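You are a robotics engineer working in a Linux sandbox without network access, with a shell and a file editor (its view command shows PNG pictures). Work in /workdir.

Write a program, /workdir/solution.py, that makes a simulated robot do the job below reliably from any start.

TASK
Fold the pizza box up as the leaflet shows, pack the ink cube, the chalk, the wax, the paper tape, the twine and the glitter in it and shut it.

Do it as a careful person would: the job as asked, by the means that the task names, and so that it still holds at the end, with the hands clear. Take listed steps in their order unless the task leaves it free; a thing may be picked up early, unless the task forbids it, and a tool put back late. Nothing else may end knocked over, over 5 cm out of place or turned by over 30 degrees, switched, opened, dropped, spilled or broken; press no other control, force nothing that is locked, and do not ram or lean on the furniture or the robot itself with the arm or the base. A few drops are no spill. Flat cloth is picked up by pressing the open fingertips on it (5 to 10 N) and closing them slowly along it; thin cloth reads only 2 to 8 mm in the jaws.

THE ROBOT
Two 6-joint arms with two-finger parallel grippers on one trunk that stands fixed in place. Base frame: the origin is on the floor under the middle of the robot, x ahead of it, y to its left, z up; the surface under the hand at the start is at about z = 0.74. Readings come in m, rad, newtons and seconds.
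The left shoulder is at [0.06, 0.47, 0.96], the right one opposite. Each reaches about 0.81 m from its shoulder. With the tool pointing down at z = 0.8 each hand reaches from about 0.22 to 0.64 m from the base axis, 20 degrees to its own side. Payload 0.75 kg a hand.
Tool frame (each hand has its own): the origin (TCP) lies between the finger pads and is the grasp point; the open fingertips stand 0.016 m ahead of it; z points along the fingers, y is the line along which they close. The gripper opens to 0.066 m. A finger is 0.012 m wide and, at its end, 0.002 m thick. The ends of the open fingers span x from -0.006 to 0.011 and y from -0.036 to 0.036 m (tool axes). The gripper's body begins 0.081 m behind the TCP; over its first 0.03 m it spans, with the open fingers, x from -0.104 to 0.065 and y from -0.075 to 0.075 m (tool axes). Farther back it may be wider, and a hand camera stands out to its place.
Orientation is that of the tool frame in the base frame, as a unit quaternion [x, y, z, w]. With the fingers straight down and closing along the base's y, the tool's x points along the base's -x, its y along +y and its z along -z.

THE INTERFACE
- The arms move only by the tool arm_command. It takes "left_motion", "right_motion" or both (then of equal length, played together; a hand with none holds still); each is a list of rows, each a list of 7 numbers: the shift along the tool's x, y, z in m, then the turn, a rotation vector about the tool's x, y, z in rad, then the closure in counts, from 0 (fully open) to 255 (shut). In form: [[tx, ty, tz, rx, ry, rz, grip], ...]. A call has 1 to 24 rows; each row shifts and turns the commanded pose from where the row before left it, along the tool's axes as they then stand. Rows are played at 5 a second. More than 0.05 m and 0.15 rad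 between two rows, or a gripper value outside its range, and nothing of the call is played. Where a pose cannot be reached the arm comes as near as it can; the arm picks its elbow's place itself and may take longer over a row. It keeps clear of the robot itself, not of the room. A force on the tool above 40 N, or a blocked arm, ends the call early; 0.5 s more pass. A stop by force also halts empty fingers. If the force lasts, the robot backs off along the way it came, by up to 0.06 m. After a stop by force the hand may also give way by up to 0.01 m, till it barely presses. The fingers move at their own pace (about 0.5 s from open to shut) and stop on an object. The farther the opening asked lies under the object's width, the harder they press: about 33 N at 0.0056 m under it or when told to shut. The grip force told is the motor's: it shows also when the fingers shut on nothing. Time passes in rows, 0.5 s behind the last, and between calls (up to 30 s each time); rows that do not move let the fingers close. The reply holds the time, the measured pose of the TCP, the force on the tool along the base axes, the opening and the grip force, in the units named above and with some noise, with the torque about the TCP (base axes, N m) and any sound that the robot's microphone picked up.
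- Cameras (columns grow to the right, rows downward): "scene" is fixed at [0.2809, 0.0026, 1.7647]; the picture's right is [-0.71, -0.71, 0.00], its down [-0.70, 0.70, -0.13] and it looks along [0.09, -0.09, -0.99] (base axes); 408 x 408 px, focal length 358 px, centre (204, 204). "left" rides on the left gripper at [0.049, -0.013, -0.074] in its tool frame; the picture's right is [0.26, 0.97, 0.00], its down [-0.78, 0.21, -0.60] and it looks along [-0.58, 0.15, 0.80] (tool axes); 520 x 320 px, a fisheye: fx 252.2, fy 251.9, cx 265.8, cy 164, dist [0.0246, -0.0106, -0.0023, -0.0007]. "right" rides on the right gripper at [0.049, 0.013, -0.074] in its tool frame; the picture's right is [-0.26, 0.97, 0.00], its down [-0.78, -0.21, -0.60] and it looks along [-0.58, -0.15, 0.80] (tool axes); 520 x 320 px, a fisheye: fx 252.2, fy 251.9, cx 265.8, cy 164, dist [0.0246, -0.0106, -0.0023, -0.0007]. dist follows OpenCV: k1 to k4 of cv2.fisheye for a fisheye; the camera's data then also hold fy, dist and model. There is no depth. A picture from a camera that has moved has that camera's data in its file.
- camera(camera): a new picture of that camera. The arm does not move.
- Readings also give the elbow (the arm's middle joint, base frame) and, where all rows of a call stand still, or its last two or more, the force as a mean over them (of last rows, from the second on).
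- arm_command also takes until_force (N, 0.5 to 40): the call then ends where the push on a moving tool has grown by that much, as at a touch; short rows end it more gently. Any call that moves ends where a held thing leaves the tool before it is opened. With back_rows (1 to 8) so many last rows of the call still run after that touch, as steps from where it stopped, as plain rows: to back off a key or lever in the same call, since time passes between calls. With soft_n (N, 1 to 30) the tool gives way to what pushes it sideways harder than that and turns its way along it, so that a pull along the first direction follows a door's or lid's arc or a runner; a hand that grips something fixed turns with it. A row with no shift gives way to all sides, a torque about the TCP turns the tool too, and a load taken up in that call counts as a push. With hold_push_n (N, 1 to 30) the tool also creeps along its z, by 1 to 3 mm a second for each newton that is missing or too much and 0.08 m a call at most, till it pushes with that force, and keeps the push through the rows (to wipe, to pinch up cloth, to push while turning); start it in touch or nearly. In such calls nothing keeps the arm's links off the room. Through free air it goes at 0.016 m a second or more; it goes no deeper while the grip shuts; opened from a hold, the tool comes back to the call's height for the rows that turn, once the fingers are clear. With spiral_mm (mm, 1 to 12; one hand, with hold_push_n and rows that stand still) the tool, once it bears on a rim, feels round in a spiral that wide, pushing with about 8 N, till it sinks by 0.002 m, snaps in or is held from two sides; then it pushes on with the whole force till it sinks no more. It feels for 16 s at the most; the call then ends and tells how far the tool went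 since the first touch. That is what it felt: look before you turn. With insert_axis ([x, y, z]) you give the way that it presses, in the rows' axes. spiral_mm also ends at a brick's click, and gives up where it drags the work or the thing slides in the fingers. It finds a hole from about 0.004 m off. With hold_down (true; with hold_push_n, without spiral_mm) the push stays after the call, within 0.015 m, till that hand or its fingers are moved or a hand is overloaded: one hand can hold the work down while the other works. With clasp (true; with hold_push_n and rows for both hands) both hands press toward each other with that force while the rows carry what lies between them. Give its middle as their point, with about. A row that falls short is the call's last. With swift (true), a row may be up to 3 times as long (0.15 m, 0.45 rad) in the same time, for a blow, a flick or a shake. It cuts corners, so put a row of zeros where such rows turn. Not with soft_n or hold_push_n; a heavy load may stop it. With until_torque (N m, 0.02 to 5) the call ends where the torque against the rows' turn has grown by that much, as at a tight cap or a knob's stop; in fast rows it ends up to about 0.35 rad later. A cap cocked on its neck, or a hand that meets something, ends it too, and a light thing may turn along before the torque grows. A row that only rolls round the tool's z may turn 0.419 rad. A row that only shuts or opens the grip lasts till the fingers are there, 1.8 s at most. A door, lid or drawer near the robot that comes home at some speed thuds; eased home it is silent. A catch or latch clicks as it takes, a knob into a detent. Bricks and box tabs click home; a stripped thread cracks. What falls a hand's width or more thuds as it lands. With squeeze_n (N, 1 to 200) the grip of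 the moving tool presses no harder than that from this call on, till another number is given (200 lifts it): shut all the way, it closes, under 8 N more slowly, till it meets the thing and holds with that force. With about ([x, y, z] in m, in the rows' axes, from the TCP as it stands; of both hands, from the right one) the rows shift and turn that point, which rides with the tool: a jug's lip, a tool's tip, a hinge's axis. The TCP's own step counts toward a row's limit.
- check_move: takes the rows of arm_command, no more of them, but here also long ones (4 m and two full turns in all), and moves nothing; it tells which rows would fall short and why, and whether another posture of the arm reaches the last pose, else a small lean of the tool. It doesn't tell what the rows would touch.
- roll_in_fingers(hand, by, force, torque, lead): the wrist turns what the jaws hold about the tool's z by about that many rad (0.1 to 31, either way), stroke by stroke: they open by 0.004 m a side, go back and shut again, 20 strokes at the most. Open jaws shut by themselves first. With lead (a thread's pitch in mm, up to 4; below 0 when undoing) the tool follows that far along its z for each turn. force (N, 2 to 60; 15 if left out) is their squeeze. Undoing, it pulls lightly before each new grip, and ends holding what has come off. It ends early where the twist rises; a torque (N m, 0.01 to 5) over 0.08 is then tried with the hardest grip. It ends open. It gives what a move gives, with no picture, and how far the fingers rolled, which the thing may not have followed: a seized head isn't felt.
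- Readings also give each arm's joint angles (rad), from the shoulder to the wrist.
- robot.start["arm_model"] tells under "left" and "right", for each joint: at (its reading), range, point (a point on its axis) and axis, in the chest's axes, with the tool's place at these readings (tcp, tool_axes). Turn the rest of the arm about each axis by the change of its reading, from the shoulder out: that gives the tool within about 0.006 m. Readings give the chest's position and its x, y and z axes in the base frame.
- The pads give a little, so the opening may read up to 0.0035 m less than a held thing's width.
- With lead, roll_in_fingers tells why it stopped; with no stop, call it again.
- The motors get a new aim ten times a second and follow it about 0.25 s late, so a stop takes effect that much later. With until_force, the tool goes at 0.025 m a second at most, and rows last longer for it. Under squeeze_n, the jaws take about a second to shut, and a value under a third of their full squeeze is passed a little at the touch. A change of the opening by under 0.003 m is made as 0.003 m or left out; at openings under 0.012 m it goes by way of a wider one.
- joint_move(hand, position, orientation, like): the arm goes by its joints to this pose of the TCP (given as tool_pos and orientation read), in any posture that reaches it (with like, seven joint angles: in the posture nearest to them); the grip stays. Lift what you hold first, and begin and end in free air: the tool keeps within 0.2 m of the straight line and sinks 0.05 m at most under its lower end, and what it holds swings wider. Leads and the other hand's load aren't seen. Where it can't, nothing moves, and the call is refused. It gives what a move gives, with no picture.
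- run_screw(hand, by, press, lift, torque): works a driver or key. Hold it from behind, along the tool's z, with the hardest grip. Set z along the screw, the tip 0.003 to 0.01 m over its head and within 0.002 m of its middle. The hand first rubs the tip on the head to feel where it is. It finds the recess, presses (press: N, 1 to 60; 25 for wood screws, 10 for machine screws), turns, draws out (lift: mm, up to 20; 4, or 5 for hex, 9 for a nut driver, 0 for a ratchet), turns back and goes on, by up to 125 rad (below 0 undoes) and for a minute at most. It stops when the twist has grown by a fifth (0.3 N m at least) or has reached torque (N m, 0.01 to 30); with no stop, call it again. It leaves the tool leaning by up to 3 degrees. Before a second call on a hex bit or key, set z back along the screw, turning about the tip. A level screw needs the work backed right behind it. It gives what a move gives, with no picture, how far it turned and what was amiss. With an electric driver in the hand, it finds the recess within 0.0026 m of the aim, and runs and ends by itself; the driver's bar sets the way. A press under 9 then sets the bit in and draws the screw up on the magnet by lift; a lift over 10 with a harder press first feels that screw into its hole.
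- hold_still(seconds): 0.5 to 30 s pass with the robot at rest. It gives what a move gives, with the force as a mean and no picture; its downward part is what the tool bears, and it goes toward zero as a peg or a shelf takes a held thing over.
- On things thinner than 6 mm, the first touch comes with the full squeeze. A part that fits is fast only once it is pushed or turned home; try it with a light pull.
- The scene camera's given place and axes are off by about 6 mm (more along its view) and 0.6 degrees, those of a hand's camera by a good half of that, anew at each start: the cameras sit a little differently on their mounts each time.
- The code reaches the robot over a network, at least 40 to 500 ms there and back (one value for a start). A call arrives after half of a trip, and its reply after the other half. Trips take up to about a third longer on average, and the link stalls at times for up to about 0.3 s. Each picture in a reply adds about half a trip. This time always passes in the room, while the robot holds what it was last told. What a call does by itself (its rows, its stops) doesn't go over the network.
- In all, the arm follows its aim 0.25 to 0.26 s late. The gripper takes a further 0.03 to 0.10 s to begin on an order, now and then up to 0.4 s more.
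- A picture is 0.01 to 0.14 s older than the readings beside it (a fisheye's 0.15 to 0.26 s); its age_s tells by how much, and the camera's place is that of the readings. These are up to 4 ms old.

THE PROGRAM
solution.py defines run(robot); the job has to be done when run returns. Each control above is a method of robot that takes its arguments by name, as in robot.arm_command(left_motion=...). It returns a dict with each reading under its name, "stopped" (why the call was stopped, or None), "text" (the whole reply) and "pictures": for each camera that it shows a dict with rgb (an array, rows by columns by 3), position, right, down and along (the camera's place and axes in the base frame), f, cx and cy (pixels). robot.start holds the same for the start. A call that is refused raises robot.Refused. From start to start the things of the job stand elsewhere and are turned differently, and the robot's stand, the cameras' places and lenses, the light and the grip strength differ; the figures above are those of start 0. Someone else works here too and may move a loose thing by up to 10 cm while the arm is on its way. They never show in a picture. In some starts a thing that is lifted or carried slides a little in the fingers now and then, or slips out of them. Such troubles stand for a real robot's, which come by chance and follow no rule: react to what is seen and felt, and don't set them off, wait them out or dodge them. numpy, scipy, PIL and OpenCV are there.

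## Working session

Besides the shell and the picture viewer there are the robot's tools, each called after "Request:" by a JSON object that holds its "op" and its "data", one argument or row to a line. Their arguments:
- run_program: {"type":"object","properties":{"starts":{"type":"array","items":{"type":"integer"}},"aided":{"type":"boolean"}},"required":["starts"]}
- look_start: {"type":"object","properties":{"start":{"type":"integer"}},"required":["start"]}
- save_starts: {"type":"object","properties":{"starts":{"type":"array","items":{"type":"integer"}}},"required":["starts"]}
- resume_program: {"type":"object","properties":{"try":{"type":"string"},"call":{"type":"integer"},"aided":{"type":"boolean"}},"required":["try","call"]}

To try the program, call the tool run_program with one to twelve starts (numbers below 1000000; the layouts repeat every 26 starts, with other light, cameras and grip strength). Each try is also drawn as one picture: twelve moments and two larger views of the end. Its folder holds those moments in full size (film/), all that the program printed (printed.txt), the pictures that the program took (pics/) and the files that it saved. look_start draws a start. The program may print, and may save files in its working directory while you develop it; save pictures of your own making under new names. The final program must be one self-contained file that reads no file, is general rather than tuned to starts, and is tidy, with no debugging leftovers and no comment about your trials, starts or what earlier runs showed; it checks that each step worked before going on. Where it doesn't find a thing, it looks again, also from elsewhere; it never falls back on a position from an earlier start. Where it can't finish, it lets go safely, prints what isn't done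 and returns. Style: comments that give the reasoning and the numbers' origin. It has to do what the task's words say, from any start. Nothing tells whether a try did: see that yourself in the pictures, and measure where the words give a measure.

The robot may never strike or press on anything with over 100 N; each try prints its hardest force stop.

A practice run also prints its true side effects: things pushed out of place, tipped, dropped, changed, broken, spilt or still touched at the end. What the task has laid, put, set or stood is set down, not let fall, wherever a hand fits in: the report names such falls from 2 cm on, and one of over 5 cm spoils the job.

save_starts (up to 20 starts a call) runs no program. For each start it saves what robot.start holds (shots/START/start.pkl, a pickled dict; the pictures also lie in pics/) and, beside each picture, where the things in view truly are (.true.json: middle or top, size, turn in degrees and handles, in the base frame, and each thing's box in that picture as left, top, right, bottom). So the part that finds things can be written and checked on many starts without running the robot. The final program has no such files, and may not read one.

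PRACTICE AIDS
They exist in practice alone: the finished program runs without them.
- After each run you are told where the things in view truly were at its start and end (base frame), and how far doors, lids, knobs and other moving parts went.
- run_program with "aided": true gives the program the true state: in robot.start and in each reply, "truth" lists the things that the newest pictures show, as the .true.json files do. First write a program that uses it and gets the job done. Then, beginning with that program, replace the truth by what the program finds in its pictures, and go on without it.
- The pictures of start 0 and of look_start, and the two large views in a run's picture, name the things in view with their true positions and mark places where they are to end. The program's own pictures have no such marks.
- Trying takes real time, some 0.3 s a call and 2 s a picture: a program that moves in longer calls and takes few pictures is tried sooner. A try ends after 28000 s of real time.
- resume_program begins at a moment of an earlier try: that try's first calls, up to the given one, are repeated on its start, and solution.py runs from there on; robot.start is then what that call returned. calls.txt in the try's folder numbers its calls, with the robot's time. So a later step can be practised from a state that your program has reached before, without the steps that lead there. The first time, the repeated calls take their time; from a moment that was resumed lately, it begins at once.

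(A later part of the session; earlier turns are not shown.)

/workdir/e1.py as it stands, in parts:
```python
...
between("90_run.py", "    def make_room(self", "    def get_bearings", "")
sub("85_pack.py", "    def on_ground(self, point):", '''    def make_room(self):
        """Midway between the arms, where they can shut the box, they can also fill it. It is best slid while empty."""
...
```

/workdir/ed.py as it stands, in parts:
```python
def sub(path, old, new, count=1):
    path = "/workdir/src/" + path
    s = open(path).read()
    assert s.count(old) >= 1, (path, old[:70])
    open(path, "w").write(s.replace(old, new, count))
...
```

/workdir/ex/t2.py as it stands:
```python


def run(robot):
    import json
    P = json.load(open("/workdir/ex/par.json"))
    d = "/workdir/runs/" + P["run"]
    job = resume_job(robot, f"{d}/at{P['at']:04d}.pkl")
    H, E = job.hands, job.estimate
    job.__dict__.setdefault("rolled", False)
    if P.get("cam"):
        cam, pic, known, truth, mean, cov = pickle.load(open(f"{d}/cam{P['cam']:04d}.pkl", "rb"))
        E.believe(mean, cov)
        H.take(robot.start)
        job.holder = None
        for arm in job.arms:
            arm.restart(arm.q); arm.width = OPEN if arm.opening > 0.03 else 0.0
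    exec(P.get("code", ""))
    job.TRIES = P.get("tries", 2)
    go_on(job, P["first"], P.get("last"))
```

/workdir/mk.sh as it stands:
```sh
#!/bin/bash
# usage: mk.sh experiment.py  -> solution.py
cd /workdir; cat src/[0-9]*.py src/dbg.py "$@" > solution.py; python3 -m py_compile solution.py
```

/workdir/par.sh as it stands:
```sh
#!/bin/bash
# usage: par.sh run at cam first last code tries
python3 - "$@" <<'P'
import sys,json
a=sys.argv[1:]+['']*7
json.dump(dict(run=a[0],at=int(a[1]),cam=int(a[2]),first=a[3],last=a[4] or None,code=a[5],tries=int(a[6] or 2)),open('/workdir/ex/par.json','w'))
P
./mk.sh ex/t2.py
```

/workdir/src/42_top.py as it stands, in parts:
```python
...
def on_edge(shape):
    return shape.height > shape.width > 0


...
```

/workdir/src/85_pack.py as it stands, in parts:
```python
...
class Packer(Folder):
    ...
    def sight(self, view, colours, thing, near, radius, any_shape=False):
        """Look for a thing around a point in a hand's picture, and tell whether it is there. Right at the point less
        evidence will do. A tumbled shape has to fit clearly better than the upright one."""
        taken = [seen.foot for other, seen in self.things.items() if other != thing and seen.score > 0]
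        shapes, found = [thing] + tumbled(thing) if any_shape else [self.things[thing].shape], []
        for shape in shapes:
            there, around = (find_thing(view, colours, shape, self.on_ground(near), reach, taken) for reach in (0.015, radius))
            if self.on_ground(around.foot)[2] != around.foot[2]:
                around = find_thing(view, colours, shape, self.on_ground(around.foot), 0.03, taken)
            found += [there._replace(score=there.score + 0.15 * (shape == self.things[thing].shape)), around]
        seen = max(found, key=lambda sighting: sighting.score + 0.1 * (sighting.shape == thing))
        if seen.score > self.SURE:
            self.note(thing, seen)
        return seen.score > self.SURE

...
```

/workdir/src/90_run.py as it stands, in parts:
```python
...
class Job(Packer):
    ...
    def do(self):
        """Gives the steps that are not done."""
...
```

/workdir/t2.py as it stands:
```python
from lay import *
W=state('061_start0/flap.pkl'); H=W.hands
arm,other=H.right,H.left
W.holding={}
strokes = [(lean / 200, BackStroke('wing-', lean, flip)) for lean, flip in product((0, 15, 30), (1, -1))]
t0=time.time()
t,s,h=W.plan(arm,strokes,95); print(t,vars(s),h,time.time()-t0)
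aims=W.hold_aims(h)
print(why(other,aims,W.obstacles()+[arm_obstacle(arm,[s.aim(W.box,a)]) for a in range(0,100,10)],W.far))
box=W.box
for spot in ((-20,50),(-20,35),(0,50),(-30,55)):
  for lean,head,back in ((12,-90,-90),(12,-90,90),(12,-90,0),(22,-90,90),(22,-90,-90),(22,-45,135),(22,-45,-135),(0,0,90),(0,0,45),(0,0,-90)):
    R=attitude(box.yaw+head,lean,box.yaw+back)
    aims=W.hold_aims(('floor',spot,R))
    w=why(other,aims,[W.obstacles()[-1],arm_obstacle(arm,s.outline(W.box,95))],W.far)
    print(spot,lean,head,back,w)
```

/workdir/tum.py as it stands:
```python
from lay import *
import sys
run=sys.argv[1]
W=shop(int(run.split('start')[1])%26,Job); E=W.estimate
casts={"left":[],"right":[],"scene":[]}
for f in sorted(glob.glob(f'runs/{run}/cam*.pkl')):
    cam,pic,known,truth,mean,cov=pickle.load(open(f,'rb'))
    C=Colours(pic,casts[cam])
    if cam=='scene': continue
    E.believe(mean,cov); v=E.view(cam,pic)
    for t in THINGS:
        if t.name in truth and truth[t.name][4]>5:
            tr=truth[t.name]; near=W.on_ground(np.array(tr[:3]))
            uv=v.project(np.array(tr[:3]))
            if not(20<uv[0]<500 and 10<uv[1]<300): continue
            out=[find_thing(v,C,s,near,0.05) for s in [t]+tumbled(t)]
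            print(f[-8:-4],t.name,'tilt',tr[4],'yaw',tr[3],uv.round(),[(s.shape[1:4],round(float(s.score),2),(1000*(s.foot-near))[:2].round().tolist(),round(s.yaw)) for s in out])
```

```bash
cd /workdir && cat src/70_job.py
```

```text
# ---------------------------------------------------------------- looking and getting about

class Workshop:
    """What the robot knows of the table, how it finds that out, and how the hands get about."""

    def __init__(self, robot):
        self.hands = Hands(robot)
        self.arms = list(self.hands.arms.values())
        self.estimate = Estimate(self.hands.arms)
        self.boards, self.leaflet = [], None
        self.casts = {"left": [], "right": [], "scene": []}
        self.loose, self.stowed = {}, {}                 # sightings of things: on the table, and in the box's own frame
        self.holder, self.pressure = None, HOLD          # the arm that presses the box down, and what it is told (N)

    @property
    def box(self):
        return self.estimate.box()

    def clutter(self, but=None):
        """All that stands beside the box and in it."""
        boards = [line_of(corners[i], corners[i - 1], 0.005) for corners in self.boards for i in range(4)]
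        things = [seen.foot + share * rim_of(seen) + UP * seen.shape.height * MM
                  for thing, seen in self.things.items() if thing != but for share in (1, 0.5)]
        leaflet = []
        if self.leaflet:                 # it leans back by a quarter of its height or more, and is 0.3 m high
            foot = line_of(*self.leaflet, 0.012)
            leaflet = [foot + h * (UP + 0.25 * toward(bearing(foot[-1] - foot[0]) - 90)) for h in np.arange(0, 0.3, 0.012)]
        return [Obstacle(np.vstack(parts), *room) for parts, room in
                ((boards, (0.005, -0.002)), (things, (0.008, 0.0)), (leaflet, (0.016, 0.005))) if parts]

    def obstacles(self, box, without=(), but=None):
        return self.clutter(but) + [Obstacle(box.standing([name for name in NAMES if name not in without]), 0.008)]

    def home(self, arm):
        """Over its own shoulder's side of the table, where it hides nothing from the scene camera."""
        return Aim(np.array([0.28, arm.side * 0.5, 0.95]), attitude(0, 0, 0), OPEN)

    def travel(self, arm, end, more=()):
        """Bring a hand through free air to an aim, clear of the box, the other arm and any more obstacles."""
        if not arm.in_step or arm.solve([arm.goal])[1] < 0:
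            with suppress(self.hands.robot.Refused):
                self.hands.jump(arm, arm.risen(arm.now, 0))
        other, start = self.hands.other(arm), arm.goal
        wide_berth = [obstacle.allowing(start) for obstacle in (
            *self.obstacles(self.box), arm_obstacle(other, [other.goal]), *more, Obstacle(self.box.standing(), 0.03))]

        def crossing(height, by_home):
            stops = [arm.risen(a, TABLE_Z + height - a.p[2]) for a in (start, end)]
            stops[1:1] = [self.home(arm)] * by_home
            return stops[:1] + [aim for a, b in zip(stops, stops[1:]) for aim in swing(arm, a, b._replace(width=end.width))]

        def cost(way, limit):
            total = max(crowding(arm, line(a, b, 0.02), wide_berth[:-1], limit) for a, b in ((start, way[0]), (way[-1], end)))
            return total + crowding(arm, through(way, 0.012), wide_berth, limit - total)

        found = cheapest([(height / 2 + 0.3 * by_home, crossing(height, by_home))
                          for height in (0, 0.08, 0.13, 0.18, 0.23) for by_home in (0, 1)], cost, 1, 2 * NO_ROOM)
        if not found:
            raise Blocked(f"no free way for the {arm.name} hand")
        way = found[0][1]
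        with suppress(FellShort):
            self.hands.follow({arm: line(start, way[0]) + way[1:] + line(way[-1], end)}, rest=1)
        if not arm.in_step or np.linalg.norm(arm.now.p - end.p) > 0.01:
            self.hands.jump(arm, end)
        self.estimate.drift(arm)

    def park(self, arm):
        if np.linalg.norm(arm.goal.p - self.home(arm).p) > 0.05:
            self.travel(arm, self.home(arm))

    def park_both(self):
        """Either hand may be in the other's way."""
        with suppress(Blocked):
            self.park(self.hands.left)
        self.park(self.hands.right)
        self.park(self.hands.left)

    def turn_to(self, arm, target, distance=0.1, roll=0, doubts=()):
        """Bring a hand's camera to where it shows the target beyond the open fingertips. The box may be in any of the
        states `doubts`."""
        card = Obstacle(np.vstack([self.box.bent(state).standing(carried_by(next(iter(state))) if state else NAMES) for state in ({}, *doubts)]), 0.03, 0.012)
        away, options = bearing(target - arm.chain.shoulder), []
        for lean, swerve, turned, more in product((10, 25, 40), (0, -30, 30), range(-180, 180, 45), (0, 0.04, 0.08)):
            R = attitude(away + swerve, lean, away + swerve + turned)
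            aim = Aim(target - R @ [-0.25, 0, 1] * (distance + more), R, OPEN)
            options.append((abs(wrap(swerve + turned - roll)) / 200 + lean / 300 + abs(swerve) / 300 + 5 * more, [aim]))
        self.park(self.hands.other(arm))
        _, aims = roomiest(arm, options, self.clutter() + [card])
        if aims is None:
            raise Failed(f"the {arm.name} hand finds no place to look from")
        self.travel(arm, aims[0], [card] if doubts else [])

    def shoot(self, camera):
        """A picture, from a hand only while that stands still, and its colours."""
        picture = self.hands.picture(camera)
        colours = Colours(picture, self.casts[camera])
        if camera != "scene" and self.hands.arms[camera].opening > OPEN - 0.001:
            self.estimate.see_fingers(camera, picture, colours)
        return picture, colours

    def look(self, arm, sought=(), reach=30):
        """Refine the belief by a hand's picture, and tell whether the box was made out in it. `sought` lists the
        states to try for creases that may lie far from the belief."""
        estimate, (picture, colours) = self.estimate, self.shoot(arm.name)
        before = estimate.mean.copy(), estimate.cov.copy()
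        loose = [name for state in sought[:1] for crease in state for name in carried_by(crease)]

        def misfits(box):
            """From above, a lid that stands open has much the outline of a shut one; its label tells them apart."""
            return lid_misfits(view, box, colours) if sought and "lid" in sought[0] else 0

        mean, cov, view, share = estimate.fit(arm.name, picture, colours, reach, [name for name in NAMES if name not in loose])
        if sought:
            box = estimate.box(mean)
            estimate.expect(max(sought, key=lambda state: edge_score(view, box.bent(state), colours, NAMES) - 3 * misfits(box.bent(state))), 3)
            mean, cov, view, share = estimate.fit(arm.name, picture, colours, reach)
        box = estimate.box(mean)
        made_out = share > 0.5 and misfits(box) < 10 and (not sought or edge_score(view, box, colours, loose) >= 6)
        estimate.believe(*((mean, cov) if made_out else before))
        return made_out

    def nearest_arm(self, point):
        return min(self.arms, key=lambda arm: np.linalg.norm(point - arm.chain.shoulder))

    def measure(self, sought, arm=None):
        """Find the angles of some creases: by a hand that is over them, else from other places."""
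        if arm and self.look(arm, sought):
            return
        self.withdraw()
        self.survey(sought)
        self.estimate.loosen(0.003, 1)                   # from above, a wrong angle passes for a shift of the box
        first = next(iter(sought[0]))
        for roll in (0, 70, -70):
            middle = self.box.on(first, RINGS[first].mean(0))
            self.turn_to(self.nearest_arm(middle), middle, 0.08, roll, some(sought, 12))
            if self.look(self.nearest_arm(middle), sought):
                return
        raise Failed(f"the {first} is not to be made out")

    def watch(self, picture, colours, turns_tried=range(-24, 25, 4), sought=()):
        """Find the box in a picture from the scene camera, as it is believed or in one of some states. Tells whether it
        is no longer where it was believed."""
        estimate, view = self.estimate, self.estimate.view("scene", picture)
        found = [(*find_box(view, colours, self.box.bent(state), turns_tried), state) for state in ({}, *sought)]
        move, score, still, _, state = max(found, key=lambda find: find[3] - 50 * bool(find[4]))
        estimate.expect(state, 6)
        moved = score > still + 0.1 and score > 0.3
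        if moved:
            estimate.loosen(0.02, 6, move)
            estimate.believe(*estimate.fit("scene", picture, colours, 5)[:2])
        return moved

    def overview(self):
        """A picture from the scene camera with the hands out of the way, and its colours. A camera that stands off to
        one side has that side's arm before it in any posture; what that hides is taken from a second picture."""
        self.park_both()
        picture = self.hands.picture("scene")
        for arm in self.arms:
            if arm.side * picture["position"][1] > 0.4:
                self.travel(arm, self.home(arm)._replace(p=np.array([0.34, arm.side * 0.16, 1.03])))
                both = picture["rgb"], self.hands.picture("scene")["rgb"]
                first, second = (cv2.erode(rgb.mean(-1), disc(3)) for rgb in both)
                picture = {**picture, "rgb": np.where((first > 0.6 * second)[..., None], *both)}
                self.park(arm)
        return picture, Colours(picture, self.casts["scene"])

    def survey(self, sought=()):
        """Find all that is on the table."""
        estimate, (picture, colours) = self.estimate, self.overview()
        self.watch(picture, colours, range(-60, 61, 3), some(sought, 5))
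        estimate.unsettle(sought[0] if sought else [], 10)
        mean, cov, view, share = estimate.fit("scene", picture, colours, 5)
        if share < 0.4:
            raise Failed("the box is not to be seen")
        estimate.believe(mean, cov)
        self.boards = find_boards(view, colours)
        self.leaflet = find_leaflet(view, colours, box_outlines(self.box) + self.boards) or self.leaflet
        for thing in THINGS:
            if thing not in self.stowed:
                places = [(corners.mean(0), 0.14) for corners in self.boards]
                places += [(seen.foot, 0.06) for other, seen in self.loose.items() if other == thing]
                seen = max((find_thing(view, colours, thing, *place) for place in places), key=lambda s: s.score, default=None)
                if seen is None or seen.score < 0.3:
                    seen = find_thing(view, colours, thing, np.array([0.42, 0, TABLE_Z]), 0.5)
                self.loose[thing] = seen

    @property
    def things(self):
        """Where each thing is believed to be. Those in the box move with it."""
        box = self.box
        return {**self.loose, **{thing: seen._replace(foot=box.at(*seen.foot), yaw=seen.yaw + box.yaw) for thing, seen in self.stowed.items()}}

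    def note(self, thing, seen):
        box = self.box
        self.stowed.pop(thing, None)
        self.loose[thing] = seen
        if depth_in("floor", box.local(seen.foot)) > 0:
            self.stowed[thing] = seen._replace(foot=box.local(seen.foot), yaw=seen.yaw - box.yaw)

    def packed(self, thing):
        """Whether a hand last saw a thing on the box's floor, clear of where the flap (x) and the wings (y) will go."""
        seen = self.things[thing]
        rim = self.box.local(seen.foot + rim_of(seen))
        return thing in self.stowed and -52 < rim[:, 0].min() and rim[:, 0].max() < 64 and np.abs(rim[:, 1]).max() < 78

    def calibrate(self):
        """Learn each arm's errors from views of the flat blank, nearer and nearer and with the wrist turned."""
        for arm in self.arms:
            for x, distance, roll in ((30, 0.2, 0), (60, 0.14, 80), (-20, 0.11, -80), (20, 0.09, 0)):
                self.turn_to(arm, self.box.at(x, 50 * arm.side, 0), distance, roll)
                self.look(arm, reach=45)

    # -- holding the box down

    def hold(self, arm, aims):
        """Press the box down with the shut fingertips; the aims were made for the box as it is believed now."""
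        box = self.box
        self.travel(arm, aims[0])
        self.look(arm)
        self.holder, self.pressure = arm, HOLD
        self.press(arm, box.carry(aims, self.box)[-1])

    def press(self, arm, aim):
        """Come down on something and push as the aim asks, counting from where the fingers truly meet it."""
        near, way = line(arm.goal, raised(aim, 0.006)), unit(aim.push)
        self.hands.follow({arm: near + line(near[-1], aim._replace(push=None), 0.003) + [aim._replace(push=f * way) for f in (3, 6)]})
        arm.set_out(arm.now)
        self.hands.follow({arm: [staying(push) for push in np.linspace(8 * way, aim.push, 4)[1:]]})

    def braced(self, arm, aims):
        """Both hands' parts when one pushes on the box. The one that holds it down keeps its pressure up, and pushes
        back in the direction in which its turret is soft; the table's friction bears the rest."""
        holder, hardest = self.holder, max((np.linalg.norm(aim.push) for aim in aims if aim.push is not None), default=0)
        wanted = np.clip(hardest + 10, HOLD - 4, HOLD)
        self.pressure = np.clip(self.pressure + np.clip(0.5 * (wanted - holder.force[2]), -4, 3), HOLD - 10, HOLD + 8)
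        soft = unit(np.cross(UP, holder.goal.p - holder.chain.shoulder))
        backs = [0 if aim.push is None else -0.65 * aim.push @ soft for aim in aims]
        return {arm: aims, holder: [staying(back * soft - self.pressure * UP) for back in backs]}

    def push(self, arm, aims):
        self.hands.follow(self.braced(arm, aims))
        if self.holder.force[2] < 10:                    # the robot has let both hands go slack without a word
            self.hands.start_anew()
            raise Failed("the hands have lost their hold")

    def let_go(self):
        arm, self.holder = self.holder, None
        if arm:
            lifted = raised(arm.goal, 0.008)
            self.hands.follow({arm: [raised(arm.goal, 0.003), lifted] + line(lifted, backed(arm.goal, 0.06))})

    def withdraw(self):
        """After a mishap: ease all pushes, let go of any card and lift both hands straight out, over all that may stand."""
        self.holder, top = None, TABLE_Z + (0.19 if self.box.angles["back"] > 20 else 0.1)
        for arm in self.arms:
            with suppress(Failed, self.hands.robot.Refused):
                here = arm.now._replace(width=min(OPEN, arm.opening + 0.012) if arm.opening > 0.001 else 0.0)
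                if here.p[2] < top:
                    out = arm.risen(backed(here, 0.02), 0.04)
                    self.hands.follow({arm: [here]}, rest=3, squeeze_n=200)
                    self.hands.move(arm, out, step=0.01)
                    self.hands.move(arm, arm.risen(out, top - out.p[2]))
        self.estimate.loosen(0.01, 5)
        self.estimate.unsettle(self.estimate.bent(), 4)


# ---------------------------------------------------------------- planning

Plan = namedtuple("Plan", "total stroke helps box")
# The slides that are weighed: along x and y, and the turn in degrees.
SLIDES = np.array(list(product(np.arange(-8, 9) * 0.015, np.arange(-7, 8) * 0.015, range(-56, 57, 8))))
Slide = namedtuple("Slide", "move bow")


def slide_way(slide, count):
    """So many moves along a slide. Turning, the blank needs more depth than at either end, so the way may bow
    toward the robot."""
    shares = np.linspace(0, 1, count)
    return np.outer(shares, slide.move) - np.outer(np.sin(np.pi * shares), [slide.bow, 0, 0])


def off_centre(y):
    """What it costs the packing when the box is not midway between the arms."""
    return 60 * np.maximum(0, np.abs(y) - 0.01)


def slid(points, box, moves):
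    """Points that ride with the box, after each of these moves."""
    return (points - box.origin) @ turns(UP, np.radians(-moves[:, 2])) + (box.origin + moves * [1, 1, 0])[:, None]


def corners_of(points):
    """The points that span the others as seen from above."""
    return points[cv2.convexHull(np.float32(points[:, :2]), returnPoints=False)[:, 0]]


def strain(arm, options, box, moves):
    """For each move of the box, the rough cost of an arm's best option (price, aims): by its reach and the base plate."""
    best = np.full(len(moves), np.inf)
    for price, aims in options:
        wrists = slid(np.array([aim.p + aim.R @ arm.chain.wrist_in_tool for aim in aims]), box, moves)
        room = arm.chain.span - np.linalg.norm(wrists - arm.chain.shoulder, axis=-1).max(1)
        points = np.vstack([hand_points(aim) for aim in aims])
        gap = slid(corners_of(points[points[:, 2] < PLATE_Z + 0.01]), box, moves)[..., 0].min(1) - PLATE_X
        pushes = [slid(np.array([aim.p, aim.p + aim.push]), box, moves) for aim in aims if aim.push is not None]
        lag = np.max([arm.chain.lag(ends[:, 0], ends[:, 1] - ends[:, 0]) for ends in pushes], 0, initial=0)
        best = np.minimum(best, price + tight(room / 0.03) + tight(gap / 0.02) + overtaxed(lag))
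    return best


class Planner(Workshop):
    """Picks the stroke for each step, and slides the box to where both hands have room for it."""

    def __init__(self, robot):
        super().__init__(robot)
        self.tried = Counter()                           # how often each manner of stroke has been begun

    def plan(self, box, strokes):
        """The stroke, with the other hand's part in it, that leaves the most room with the box in this pose."""
        best, still = Plan(NO_ROOM, None, None, box), self.obstacles(box, strokes[0].touches)
        # Card may lie under the base plate's overhang, but it cannot rise there.
        overhung = tight((strokes[0].card(box)[:, 0].min() - PLATE_X) / 0.015)
        good = [pair for arm in self.arms for pair in cheapest([(s.price + overhung, s) for s in strokes if s.arm is arm],
                                                               lambda s, limit: crowding(arm, s.outline(box), still, limit), 3)]
        for total, stroke in sorted(good, key=lambda pair: pair[0]):
            other, helps = self.hands.other(stroke.arm), []
            for options, card, working in stroke.helps(box, other) if total < best.total else []:
                obstacles = [arm_obstacle(stroke.arm, working), Obstacle(card, 0.008), *stroke.hazards(box), *still[:-1]]
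                more, aims = roomiest(other, options, obstacles, best.total - total)
                total, helps = total + more, helps + [aims]
            if total < best.total:
                best = Plan(total, stroke, helps, box)
        return best

    def gaps(self, box, moves):
        """For each move, the room (m) between the box and all beside it. Flat card can pass 4 cm under the base plate."""
        others = np.vstack([obstacle.points for obstacle in self.clutter()])
        others = others[(others[:, 2] < TABLE_Z + 0.03) & (np.abs(box.local(others)[:, :2]) > [69, 86]).any(1)][::2]
        seen_from_box = np.float32((others - box.origin - moves[:, None] * [1, 1, 0]) @ turns(UP, np.radians(moves[:, 2])) + box.origin)
        gaps = [slid(corners_of(points), box, moves)[..., 0].min(1) - PLATE_X + under
                for points, under in ((np.vstack(box_outlines(box)), 0.04), (box.standing(), -0.01)) if len(points)]
        for names in (carried_by("lid"), set(NAMES) - set(carried_by("lid"))):
            points = np.vstack([box.on(name, RINGS[name]) for name in names])
            points = np.float32(points[points[:, 2] < TABLE_Z + 0.04, :2])
            if len(points) > 20:
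                hull = cv2.approxPolyDP(cv2.convexHull(points), 0.001, True)[:, 0]
                normals = np.float32([unit([b[1] - a[1], a[0] - b[0]]) for a, b in zip(hull, np.roll(hull, -1, 0))])
                gaps.append((seen_from_box[..., :2] @ normals.T - (normals * hull).sum(1)).max(-1).min(-1))
        return np.min(gaps, 0)

    def grip_for(self, box, slide):
        """The cost, the arm and the aim for pinching a side wall and sliding the box by it."""
        best, lid = (NO_ROOM, None, None), Obstacle(box.standing(carried_by("back")), 0.008)
        for arm in self.arms:
            if box.angles["side" + arm.mark] > 65:
                options = []
                for price, aim in side_grips(box, arm):
                    way = [box.carry([aim], box.slid(move))[0] for move in slide_way(slide, 4)]
                    options.append((price + lid.price(hand_gap(aim, lid.points)), [raised(aim, 0.05), *way, raised(way[-1], 0.05)]))
                total, aims = roomiest(arm, options, self.clutter(), best[0])
                best = (total, arm, aims[1]) if aims else best
        return best

    def better_place(self, strokes, now, centred):
        """The slide after which a step costs least, if that is under what it costs now."""
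        box = self.box

        def guess(moves):
            least = np.inf
            for arm in {stroke.arm for stroke in strokes}:
                own, other = [s for s in strokes if s.arm is arm], self.hands.other(arm)
                helps = min(own, key=lambda s: s.price).helps(box, other)
                least = np.minimum(least, strain(arm, [(s.price, s.outline(box)) for s in own], box, moves)
                                   + sum(strain(other, options[::max(1, len(options) // 40) | 1], box, moves) for options, _, _ in helps))
            return least + centred * off_centre(box.origin[1] + moves[:, 1])

        return self.best_slide(guess, lambda move: self.plan(box.slid(move), strokes).total
                               + centred * off_centre(box.origin[1] + move[1]), now)

    def best_slide(self, guess, cost, now):
        """The slide with the least cost(move), if that is under the cost now. guess(moves) ranks many moves roughly."""
        box = self.box
        gaps, least = self.gaps(box, SLIDES), min(0.003, self.gaps(box, np.zeros((1, 3)))[0] - 0.002)
        moves, gaps = SLIDES[gaps > least], gaps[gaps > least]
        # Square and midway between the arms, the box is more likely to suit the steps after this one, too.
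        rough = (guess(moves) + 0.5 * tight((gaps - least) / (0.016 - least)) + np.abs(box.origin[1] + moves[:, 1])
                 + np.abs(box.yaw + moves[:, 2]) / 150 + 0.3 * np.linalg.norm(moves[:, :2], axis=1))
        best, tried = (now, None), []

        def weigh(move):
            slides = (Slide(move, bow) for bow in (0, 0.015, 0.03, 0.045))
            slide = next((slide for slide in slides if self.gaps(box, slide_way(slide, 12)).min() > least), None)
            if slide is None:
                return np.inf, None
            tried.append(move)
            effort = 0.3 + 0.3 * self.grip_for(box, slide)[0]
            return (effort + cost(move) if effort < 1.2 else np.inf), slide

        # Moves that differ well come first. Those between them are weighed only for as long as the room stays scant.
        for apart, enough, most in (([0.02, 0.02, 10], 1.5, 10), (0.001, 2.3, 80)):
            for move in moves[np.argsort(rough)[:300]]:
                if len(tried) >= (3 if best[0] < enough else most):
                    break
                if not any((np.abs(move - old) < apart).all() for old in tried):
                    best = min(best, weigh(move), key=lambda pair: pair[0])
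        return best[1]

    def slide(self, slide):
        """Take the box by a side wall and slide it over the table."""
        hands, planned = self.hands, self.box
        _, arm, grip = self.grip_for(planned, slide)
        self.park(hands.other(arm))
        self.arrive(arm, raised(grip._replace(width=OPEN), 0.05))
        box, end = self.box, planned.slid(slide.move)
        grip, = planned.carry([grip], box)
        move = np.array([*(end.origin - box.origin)[:2], end.yaw - box.yaw])
        hands.move(arm, grip, step=0.015)
        hands.follow({arm: [grip._replace(width=0.0)]}, rest=4, squeeze_n=15)
        if arm.opening < 0.0005:
            raise Failed("the fingers missed the side wall")
        way = slide_way(slide._replace(move=move), 6 + int(max((np.linalg.norm(move[:2]) + slide.bow) / 0.01, abs(move[2]) / 3)))
        hands.follow({arm: [box.carry([grip._replace(width=0.0)], box.slid(step))[0] for step in way]})
        self.estimate.loosen(0.005, 3, move)
        hands.follow({arm: [arm.goal._replace(width=0.03)]}, rest=2, squeeze_n=200)
        hands.move(arm, raised(arm.goal._replace(width=OPEN), 0.05), rest=1)
        self.look(arm)

    def arrive(self, arm, aim):
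        """Go to where a hand starts work on the box, and make sure that the box is still there."""
        self.travel(arm, aim)
        if self.watch(*self.shoot("scene")):
            raise Failed("the box has been moved")
        if not self.look(arm):
            raise Failed(f"the {arm.name} hand does not make out the box")

    def arrange(self, strokes, centred=False):
        """The plan for a step, with the box slid to a better place if the room is scant here."""
        for stroke in strokes:                           # what has failed is best tried in another way
            stroke.price += 0.3 * self.tried[stroke.manner]
        plan = self.plan(self.box, strokes)
        for enough in (1.4, 2.0):
            cost = plan.total + centred * off_centre(self.box.origin[1])
            slide = self.better_place(strokes, cost, centred) if cost > enough else None
            if slide is None:
                break
            self.slide(slide)
            plan = self.plan(self.box, strokes)
        if plan.stroke is None:
            raise NoRoom("the hands have no room for it")
        return plan

    def get_ready(self, strokes):
        """Plan a step, hold the box down and bring the working hand over its start."""
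        self.let_go()
        plan = self.arrange(strokes)
        arm = plan.stroke.arm
        self.tried[plan.stroke.manner] += 1
        self.park(arm)
        self.hold(self.hands.other(arm), plan.box.carry(plan.helps[0], self.box))
        self.arrive(arm, plan.stroke.outline(self.box)[0])
        return plan
```

```bash
cd /workdir && export OMP_NUM_THREADS=1 OPENBLAS_NUM_THREADS=1 && python3 - <<'E'
from ed import *
sub('85_pack.py', '''        evidence will do. A tumbled shape has to fit clearly better than the upright one."""''', '''        evidence will do. The shape of a thing that has turned over has to fit clearly better, and one on edge more so."""''')
sub('85_pack.py', '''key=lambda sighting: sighting.score + 0.1 * (sighting.shape == thing))''', '''key=lambda sighting: sighting.score - 0.06 * ((sighting.shape != thing) + on_edge(sighting.shape)))''')
E
python3 tum.py 121_start83 2>&1 | cut -c1-330 | head -60; cat src/dbg.py
```

```text
0462 ink cube tilt 90 yaw 180.0 [232. 121.] [((32, 32, 19), 0.44, [9.0, -3.0], 78), ((32, 19, 32), 0.57, [7.0, -7.0], -4), ((32, 32, 19), 0.47, [8.0, -4.0], 86)]
0466 ink cube tilt 90 yaw 180.0 [ 36. 134.] [((32, 32, 19), 0.0, [-54.0, -54.0], -12), ((32, 19, 32), 0.0, [-54.0, -54.0], -12), ((32, 32, 19), 0.0, [-54.0, -54.0], -12)]
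0482 wax tilt 180 yaw -2.0 [220.  26.] [((36, 24, 18), 0.49, [7.0, -2.0], -2), ((24, 18, 36), 0.96, [5.0, 4.0], 98), ((36, 18, 24), 0.97, [5.0, -1.0], -8), ((36, 24, 18), 0.99, [7.0, -2.0], -2)]
0493 ink cube tilt 90 yaw 144.0 [454. 131.] [((32, 32, 19), 0.0, [-54.0, -54.0], -12), ((32, 19, 32), 0.0, [-54.0, -54.0], -12), ((32, 32, 19), 0.0, [-54.0, -54.0], -12)]
0493 wax tilt 180 yaw -2.0 [405. 171.] [((36, 24, 18), 0.28, [14.0, 50.0], 15), ((24, 18, 36), 0.65, [-11.0, 25.0], 75), ((36, 18, 24), 0.51, [-6.0, 38.0], 76), ((36, 24, 18), 0.45, [-5.0, 47.0], 72)]
0493 paper tape tilt 90 yaw 170.0 [287.  90.] [((35, 0, 18), 0.57, [10.0, 7.0], 0), ((35, 18, 35), 0.97, [7.0, -1.0], 171)]
0502 ink cube tilt 90 yaw 145.0 [448. 148.] [((32, 32, 19), 0.0, [-54.0, -54.0], -12), ((32, 19, 32), 0.0, [-54.0, -54.0], -12), ((32, 32, 19), 0.0, [-54.0, -54.0], -12)]
0502 wax tilt 180 yaw -2.0 [400. 185.] [((36, 24, 18), 0.3, [4.0, -10.0], 160), ((24, 18, 36), 0.77, [17.0, -24.0], 46), ((36, 18, 24), 0.67, [28.0, -10.0], 48), ((36, 24, 18), 0.56, [32.0, -8.0], 46)]
0502 paper tape tilt 90 yaw 170.0 [289. 114.] [((35, 0, 18), 0.64, [10.0, -3.0], 0), ((35, 18, 35), 0.92, [6.0, -2.0], 166)]
0502 twine tilt 90 yaw 171.0 [262.  77.] [((34, 0, 19), 0.15, [25.0, 1.0], 0), ((34, 19, 34), 0.92, [5.0, -1.0], 172)]
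0504 paper tape tilt 90 yaw 170.0 [499. 149.] [((35, 0, 18), 0.0, [-54.0, -54.0], 0), ((35, 18, 35), 0.0, [-54.0, -54.0], -12)]
0504 twine tilt 90 yaw 171.0 [494. 126.] [((34, 0, 19), 0.24, [1.0, -17.0], 0), ((34, 19, 34), 0.31, [-10.0, -40.0], 57)]
0511 ink cube tilt 90 yaw 144.0 [420. 161.] [((32, 32, 19), 0.0, [-54.0, -54.0], -12), ((32, 19, 32), 0.0, [-54.0, -54.0], -12), ((32, 32, 19), 0.0, [-54.0, -54.0], -12)]
0511 wax tilt 180 yaw -2.0 [372. 197.] [((36, 24, 18), 0.48, [9.0, -4.0], 15), ((24, 18, 36), 0.94, [4.0, -12.0], 10), ((36, 18, 24), 0.95, [11.0, -3.0], 4), ((36, 24, 18), 0.96, [9.0, -4.0], 15)]
0511 paper tape tilt 90 yaw 170.0 [252. 132.] [((35, 0, 18), 0.6, [12.0, -5.0], 0), ((35, 18, 35), 0.89, [7.0, -1.0], 170)]
0511 twine tilt 90 yaw 171.0 [224.  97.] [((34, 0, 19), 0.15, [19.0, 4.0], 0), ((34, 19, 34), 0.89, [6.0, -1.0], 172)]
0511 glitter tilt 180 yaw -98.0 [329.  87.] [((34, 0, 19), 0.42, [7.0, -1.0], 0), ((34, 19, 34), 0.74, [7.0, -2.0], 12), ((34, 0, 19), 0.83, [7.0, -1.0], 0)]


# ---- development helpers
import pickle, time, sys, types, traceback
np.set_printoptions(precision=1, suppress=True, linewidth=200)
TN = {"right side": "side-", "left side": "side+", "right back ear": "back ear-", "left back ear": "back ear+",
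      "right front ear": "front ear-", "left front ear": "front ear+", "right lid wing": "wing-", "left lid wing": "wing+",
      "back wall": "back", "front wall": "front", "wall top": "top", "inner wall": "inner", "lid": "lid", "lid flap": "flap"}
short = lambda k: k.replace("front ear", "fe").replace("back ear", "be").replace("side", "s").replace("wing", "w")
LOGF = None


def log(*a):
    global LOGF
    if LOGF is None:
        LOGF = open("log.txt", "a")
    print(*a, file=LOGF, flush=True)


def truth_of(reply):
    out = {}
    for t in reply.get("truth") or []:
        n = t["name"]
        if n == "pizza box":
            out["box"] = (*t["centre"], wrap(t["yaw"] + 90), t["tilt"])
        elif n.startswith("pizza box ") and "now" in t:
            out[TN.get(n[10:], n[10:])] = t["now"]
        elif n in [x.name for x in THINGS]:
            out[n] = (*t["centre"], t["yaw"], t.get("tilt", 0))
    return out


def draw(view, box, tg=None, sc=2):
    im = cv2.resize(view.picture["rgb"][..., ::-1], None, fx=sc, fy=sc, interpolation=cv2.INTER_CUBIC)
    for n in NAMES:
        uv = view.project(box.on(n, RINGS[n]))
        cv2.polylines(im, [np.round(np.clip((uv + 0.5) * sc - 0.5, -4000, 4000) * 8).astype("i4")], True, (255, 128, 0), 1, cv2.LINE_AA, 3)
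    if tg is not None:
        for u in tg:
            cv2.circle(im, tuple(np.round((u + 0.5) * sc - 0.5).astype(int)), 1, (0, 200, 0), -1)
    return im


class Counting:
    def __init__(self, robot):
        self._r, self.n, self.start, self.Refused, self.truth = robot, 0, robot.start, robot.Refused, {}
        self.known, self.job, self.t = {}, None, 0

    def __getattr__(self, name):
        def call(**kw):
            try:
                r = getattr(self._r, name)(**kw)
            except self.Refused as e:
                log("   !! refused after call", self.n, name, str(e)[:200]); raise
            self.n += 1
            self.t = r.get("t", self.t)
            self.truth = truth_of(r); self.known.update(self.truth)
            if name == "camera" and self.job is not None:
                E = self.job.estimate
                pickle.dump((kw["camera"], r["pictures"][kw["camera"]], dict(self.known), dict(self.truth), E.mean.copy(), E.cov.astype("f8")), open(f"cam{self.n:04d}.pkl", "wb"))
            if r.get("stopped"):
                log("   !! call", self.n, name, "stopped:", r["stopped"][:150])
            if r.get("heard"):
                log("   !! call", self.n, "heard", r["heard"])
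            for l in r["text"].split("\n"):
                if name != "camera" and l and not l.startswith(("left_", "right_", "t:", "chest", "left joints", "right joints", "stops so far", "stopped", "heard", "truth")):
                    log("   !! call", self.n, "text:", l[:250])
            if VERBOSE and name == "arm_command" and self.job is not None:
                PENDING.append(self.n)
            return r
        return call


VERBOSE, PENDING = True, []


def register():
    m = types.ModuleType("devsol")
    for k, v in list(globals().items()):
        if isinstance(v, type) and v.__module__ in ("<run_path>", "__main__", "solution", "devsol", "lay", "builtins", __name__):
            v.__module__ = "devsol"
            setattr(m, k, v)
    sys.modules["devsol"] = m


def save_state(name, job):
    register()
    keep, job.hands.robot = job.hands.robot, None
    pickle.dump((keep.n, job), open(name + ".pkl", "wb"))
    job.hands.robot = keep


def load_state(path, robot):
    register()
    Sighting.__new__.__defaults__ = (None,)
    robot.n, job = pickle.load(open(path, "rb"))
    for d in (job.loose, job.stowed):
        for k, v in d.items(): d[k] = v._replace(shape=v.shape or k)
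    job.__dict__.setdefault("spent", {thing: [] for thing in THINGS})
    job.hands.robot, robot.job = robot, job
    job.__dict__.setdefault("pressure", HOLD); job.__dict__.setdefault("tried", Counter()); job.__dict__.setdefault("casts", {"left": [], "right": [], "scene": []})
    for a in job.arms:
        if a.chain.low[4] < 0: a.chain.low, a.chain.high = a.chain.low + 0.12, a.chain.high - 0.12; a.chain.low[4] = 0.2
    if "things" in job.__dict__:
        old, job.loose, job.stowed = job.__dict__.pop("things"), {}, {}
        for k, v in old.items(): job.note(k, v)
    return job


def tstr(W, both=False):
    t = W.hands.robot.truth
    f = (lambda k: f"{short(k)}={round(t[k])}/{round(W.box.angles[k])}") if both else (lambda k: f"{short(k)}={round(t[k])}")
    return " ".join(f(k) for k in CREASES if k in t and (abs(t[k]) > 1.5 or both and abs(W.box.angles[k]) > 2))


def err(W):
    t = W.hands.robot.truth.get("box")
    return np.r_[(W.box.origin - t[:3])[:2] * 1000, W.box.yaw - t[3]] if t else "?"


def _wrap(cls, name, after=None, before=None):
    old = getattr(cls, name)
    def new(self, *a, **k):
        if before: before(self, *a, **k)
        t0 = time.process_time()
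        out = old(self, *a, **k)
        if after: after(self, out, time.process_time() - t0, *a, **k)
        return out
    setattr(cls, name, new)


def _n(W): return f"[{W.hands.robot.n}]"
def _pose(b): return np.r_[b.origin[:2] * 1000, b.yaw].round()


def instrument():
    def fit(E, out, dt, camera, *a, **k): E.last = f"{out[3]:.2f}"
    _wrap(Estimate, "fit", fit)
    _wrap(Workshop, "look", lambda W, out, dt, arm, sought=None, **k: log(_n(W), "look", arm.name[0], list(sought[0]) if sought else "", out, W.estimate.last, "err", err(W), tstr(W, True), f"{dt:.1f}s"))
    _wrap(Workshop, "watch", lambda W, out, dt, *a: out and log(_n(W), "watch: MOVED", _pose(W.box), err(W)))
    def survey(W, out, dt, *a):
        t = W.hands.robot.truth
        log(_n(W), "survey", _pose(W.box), W.estimate.last, err(W), "boards", len(W.boards), "leaflet", W.leaflet and np.round(np.array(W.leaflet)[:, :2] * 1000).tolist(),
            " ".join(f"{k.name[:5]}:{s.score:.2f}" + (f"/{np.linalg.norm(s.foot[:2] - t[k.name][:2]) * 1000:.0f}" if k.name in t else "") for k, s in W.things.items()), f"{dt:.1f}s")
    _wrap(Workshop, "survey", survey)
    _wrap(Planner, "slide", None, lambda W, s: log(_n(W), "slide", _pose(W.box), "by", s.move * [1000, 1000, 1], "bow", s.bow))
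    def arranged(W, plan, dt, strokes, **k):
        s = plan.stroke
        log(_n(W), f"plan {s.name} {s.arm.name} {plan.total:.2f} st={s.station} sw={s.sideways} flip={s.flip} up={getattr(s, 'upright', '')} end={s.end:.0f}", _pose(plan.box),
            [plan.box.local(h[-1].p).round() for h in plan.helps], f"{dt:.1f}s")
    _wrap(Planner, "arrange", arranged)
    _wrap(Folder, "lift_edge", lambda W, out, dt, s: log(_n(W), "lifted", round(out[0]), "LOST" * int(out[1]), tstr(W)))
    def sight(W, out, dt, view, colours, thing, near, radius, **k):
        t, s = W.hands.robot.truth.get(thing.name), W.things[thing]
        log(_n(W), "sight", thing.name, "" if s.shape == thing else s.shape[1:4], out, f"{s.score:.2f}", (s.foot * 1000).round(), round(s.yaw), "local", W.box.local(s.foot).round(), "err", t and ((s.foot[:2] - t[:2]) * 1000).round(), t and round(t[3]), t and t[4])
    _wrap(Packer, "sight", sight)
    global find_thing
    old_find = find_thing
    def find_thing(view, colours, thing, near, *a):
        out = old_find(view, colours, thing, near, *a)
        if sys._getframe(1).f_code.co_name == "pick": log("LAST", thing.name, f"{out.score:.2f}", ((out.foot - near) * 1000).round())
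        return out
    _wrap(Packer, "plan_errand", lambda W, out, dt, thing: log(_n(W), "errand none") if not (e := out[1]) else log(_n(W), "errand %.2f" % out[0], e.arm.name, e.slot, "via", len(e.via), "lean", round(np.degrees(np.arccos(-e.grasp.R[2, 2]))), "jaws", round(bearing(e.grasp.R[:, 1])), "->", round(bearing(e.place.R[:, 1]) - W.box.yaw), f"{dt:.1f}s"))

    def followed(H, out, dt, paths, *a, **k):
        W = H.robot.job
        if W is None or min(arm.goal.p[2] for arm in paths) > TABLE_Z + 0.11 and not sys._getframe(2).f_code.co_name.endswith("lid"): return
        f = sys._getframe(2)
        while f.f_code.co_name in ("move", "push", "rub", "new", "press"): f = f.f_back
        log("     ", _n(W), f.f_code.co_name, *[f"{arm.name[0]} {W.box.local(arm.now.p).round()} lag {((arm.now.p - arm.goal.p) @ W.box.axes * 1000).round()} F {arm.force.round()} o {arm.opening * 1000:.0f}" for arm in paths], "|", tstr(W), err(W))
    _wrap(Hands, "follow", followed)
    def begin(W, step):
        log(f"== {_n(W)} t={W.hands.robot.t:.0f} cpu={time.process_time():.0f} {step.what}")
        save_state(f"at{W.hands.robot.n:04d}", W)
    _wrap(Job, "carry_out", None, begin)
    _wrap(Workshop, "withdraw", None, lambda W: log(_n(W), "WITHDRAW", "".join(traceback.format_exception(sys.last_exc)[-3:]) if getattr(sys, "last_exc", None) else ""))
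    global print
    import builtins
    def print(*a, **k):
        if "file" not in k: log("PRINT", *a)
        builtins.print(*a, **k)


def start_job(robot):
    instrument()
    robot = Counting(robot)
    job = robot.job = Job(robot)
    return job


def resume_job(robot, path):
    instrument()
    return load_state(path, Counting(robot))


def go_on(job, first, last=None):
    """Carry out the steps from the one whose words hold `first`, up to and with the one that holds `last`."""
    steps = job.steps(job.arms)
    names = [s.what for s in steps]
    i = [k for k, n in enumerate(names) if first in n][0]
    j = [k for k, n in enumerate(names) if last in n][-1] if last else len(names)
    for s in steps[i:j + 1]:
        if not job.carry_out(s):
            print("gave up:", s.what); return False
    return True


_run = run


def run(robot):
    instrument()
    robot = Counting(robot)
    init = Job.__init__
    def new(self, r):
        init(self, r); robot.job = self
    Job.__init__ = new
    _run(robot)
    log("END", robot.n, robot.t, time.process_time())
```

```bash
cd /workdir && ./par.sh 119_start83 453 0 x "shut" "[0,6,-7,0,8,-6]" 6; ./mk.sh ex/drop.py; cat ex/par.json
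```

```text
{"run": "119_start83", "at": 453, "cam": 0, "first": "x", "last": "shut", "code": "[0,6,-7,0,8,-6]", "tries": 6}
```

Request:
{"op": "resume_program", "data": {
  "try": "119_start83",
  "call": 453,
  "aided": true
}}

```text
start 83: the program ran to its end; ended at 4065 s after 998 calls; force stops 0; side effects: kit paper was dropped, not set down; ink cube was let fall 3 cm into its place; paper tape was let fall 6 cm into its place; glitter was let fall 4 cm into its place; picture: runs/122_start83/film.png
truly, at the start (base frame, m): pizza box middle [0.363, -0.042, 0.741], turned -59.0 degrees; ink cube middle [0.357, 0.234, 0.757], turned -58.0 degrees; pizza box inside top [0.364, -0.041, 0.743], turned -59.0 degrees; chalk middle [0.417, 0.28, 0.757], turned -53.0 degrees; wax middle [0.476, 0.325, 0.757], turned -48.0 degrees; paper tape middle [0.494, -0.257, 0.757], turned 99.0 degrees; twine middle [0.421, -0.275, 0.757], turned 104.0 degrees; glitter middle [0.349, -0.293, 0.757], turned 109.0 degrees; pizza box wall top middle [0.268, -0.1, 0.741], turned to -0.0 degrees (shut 90.0, open 0.0); pizza box front wall middle [0.287, -0.088, 0.741], turned to -0.0 degrees (shut 90.0, open 0.0); pizza box inner wall middle [0.249, -0.112, 0.741], turned to 0.0 degrees (shut 90.0, open 0.0); pizza box left side middle [0.308, 0.049, 0.741], turned to 0.0 degrees (shut 90.0, open 0.0); pizza box left front ear middle [0.231, 0.001, 0.741], turned to 0.0 degrees (shut 90.0, open 0.0); pizza box right front ear middle [0.341, -0.179, 0.741], turned to 0.0 degrees (shut 90.0, open 0.0); pizza box left back ear middle [0.383, 0.094, 0.741], turned to 0.0 degrees (shut 90.0, open 0.0); pizza box right side middle [0.418, -0.133, 0.741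], turned to 0.0 degrees (shut 90.0, open 0.0)
truly, at the end (base frame, m): pizza box middle [0.312, -0.036, 0.741], turned -84.0 degrees; ink cube middle [0.296, 0.022, 0.759], turned 161.0 degrees; pizza box inside top [0.313, -0.036, 0.743], turned -84.0 degrees; chalk middle [0.293, -0.043, 0.752], turned -88.0 degrees; wax middle [0.352, -0.046, 0.752], turned 22.0 degrees; paper tape middle [0.364, -0.101, 0.76], turned -168.0 degrees; twine middle [0.295, -0.086, 0.752], turned 102.0 degrees; glitter middle [0.34, -0.081, 0.76], turned 83.0 degrees; second narrow board middle [0.42, -0.274, 0.744], turned 104.0 degrees; pizza box right lid wing middle [0.465, -0.103, 0.815], turned to 91.0 degrees (shut 90.0, open 0.0); pizza box right side middle [0.32, -0.122, 0.761], turned to 89.2 degrees (shut 90.0, open 0.0); pizza box right back ear middle [0.386, -0.094, 0.761], turned to 84.7 degrees (shut 90.0, open 0.0); first narrow board middle [0.417, 0.28, 0.744], turned -53.0 degrees; pizza box lid middle [0.464, -0.021, 0.802], turned to -1.1 degrees (shut 90.0, open 0.0); pizza box back wall middle [0.396, -0.028, 0.753], turned to 36.6 degrees (shut 90.0, open 0.0); pizza box lid flap middle [0.513, -0.016, 0.854], turned to 63.8 degrees (shut 90.0, open 0.0)
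truly, parts that move: pizza box wall top turns from 90 (shut) to 0 (open) degrees: -0 at the start, -0 to 92.1 on the way, 92 at the end; pizza box front wall turns from 90 (shut) to 0 (open) degrees: -0 at the start, -0 to 89.2 on the way, 89.2 at the end; pizza box inner wall turns from 90 (shut) to 0 (open) degrees: 0 at the start, 0 to 87 on the way, 87 at the end; pizza box left side turns from 90 (shut) to 0 (open) degrees: 0 at the start, 0 to 91.3 on the way, 91.2 at the end; pizza box left front ear turns from 90 (shut) to 0 (open) degrees: 0 at the start, 0 to 89.5 on the way, 89.5 at the end; pizza box right front ear turns from 90 (shut) to 0 (open) degrees: 0 at the start, 0 to 89.5 on the way, 89.5 at the end; pizza box left back ear turns from 90 (shut) to 0 (open) degrees: 0 at the start, 0 to 86.9 on the way, 86.5 at the end; pizza box right side turns from 90 (shut) to 0 (open) degrees: 0 at the start, 0 to 89.5 on the way, 89.2 at the end
pack the ink cube: dropped
pack the ink cube: it is not to be found
pack the ink cube: it is not to be found
pack the ink cube: it is not to be found
pack the ink cube: it is not to be found
pack the ink cube: it is not to be found
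pack the chalk: dropped
pack the chalk: the box is not to be made out
pack the wax: dropped
pack the paper tape: dropped
pack the paper tape: the fingers did not get it
pack the paper tape: the fingers did not get it
pack the paper tape: it is never where it was just seen
pack the paper tape: the fingers did not get it
pack the paper tape: the fingers did not get it
pack the twine: dropped
pack the glitter: dropped
pack the glitter: it is never where it was just seen
see that all is in the box: it is not to be found
see that all is in the box: it is not to be found
see that all is in the box: it is not to be found
see that all is in the box: it is not to be found
see that all is in the box: it is not to be found
see that all is in the box: it is not to be found
gave up: see that all is in the box
```

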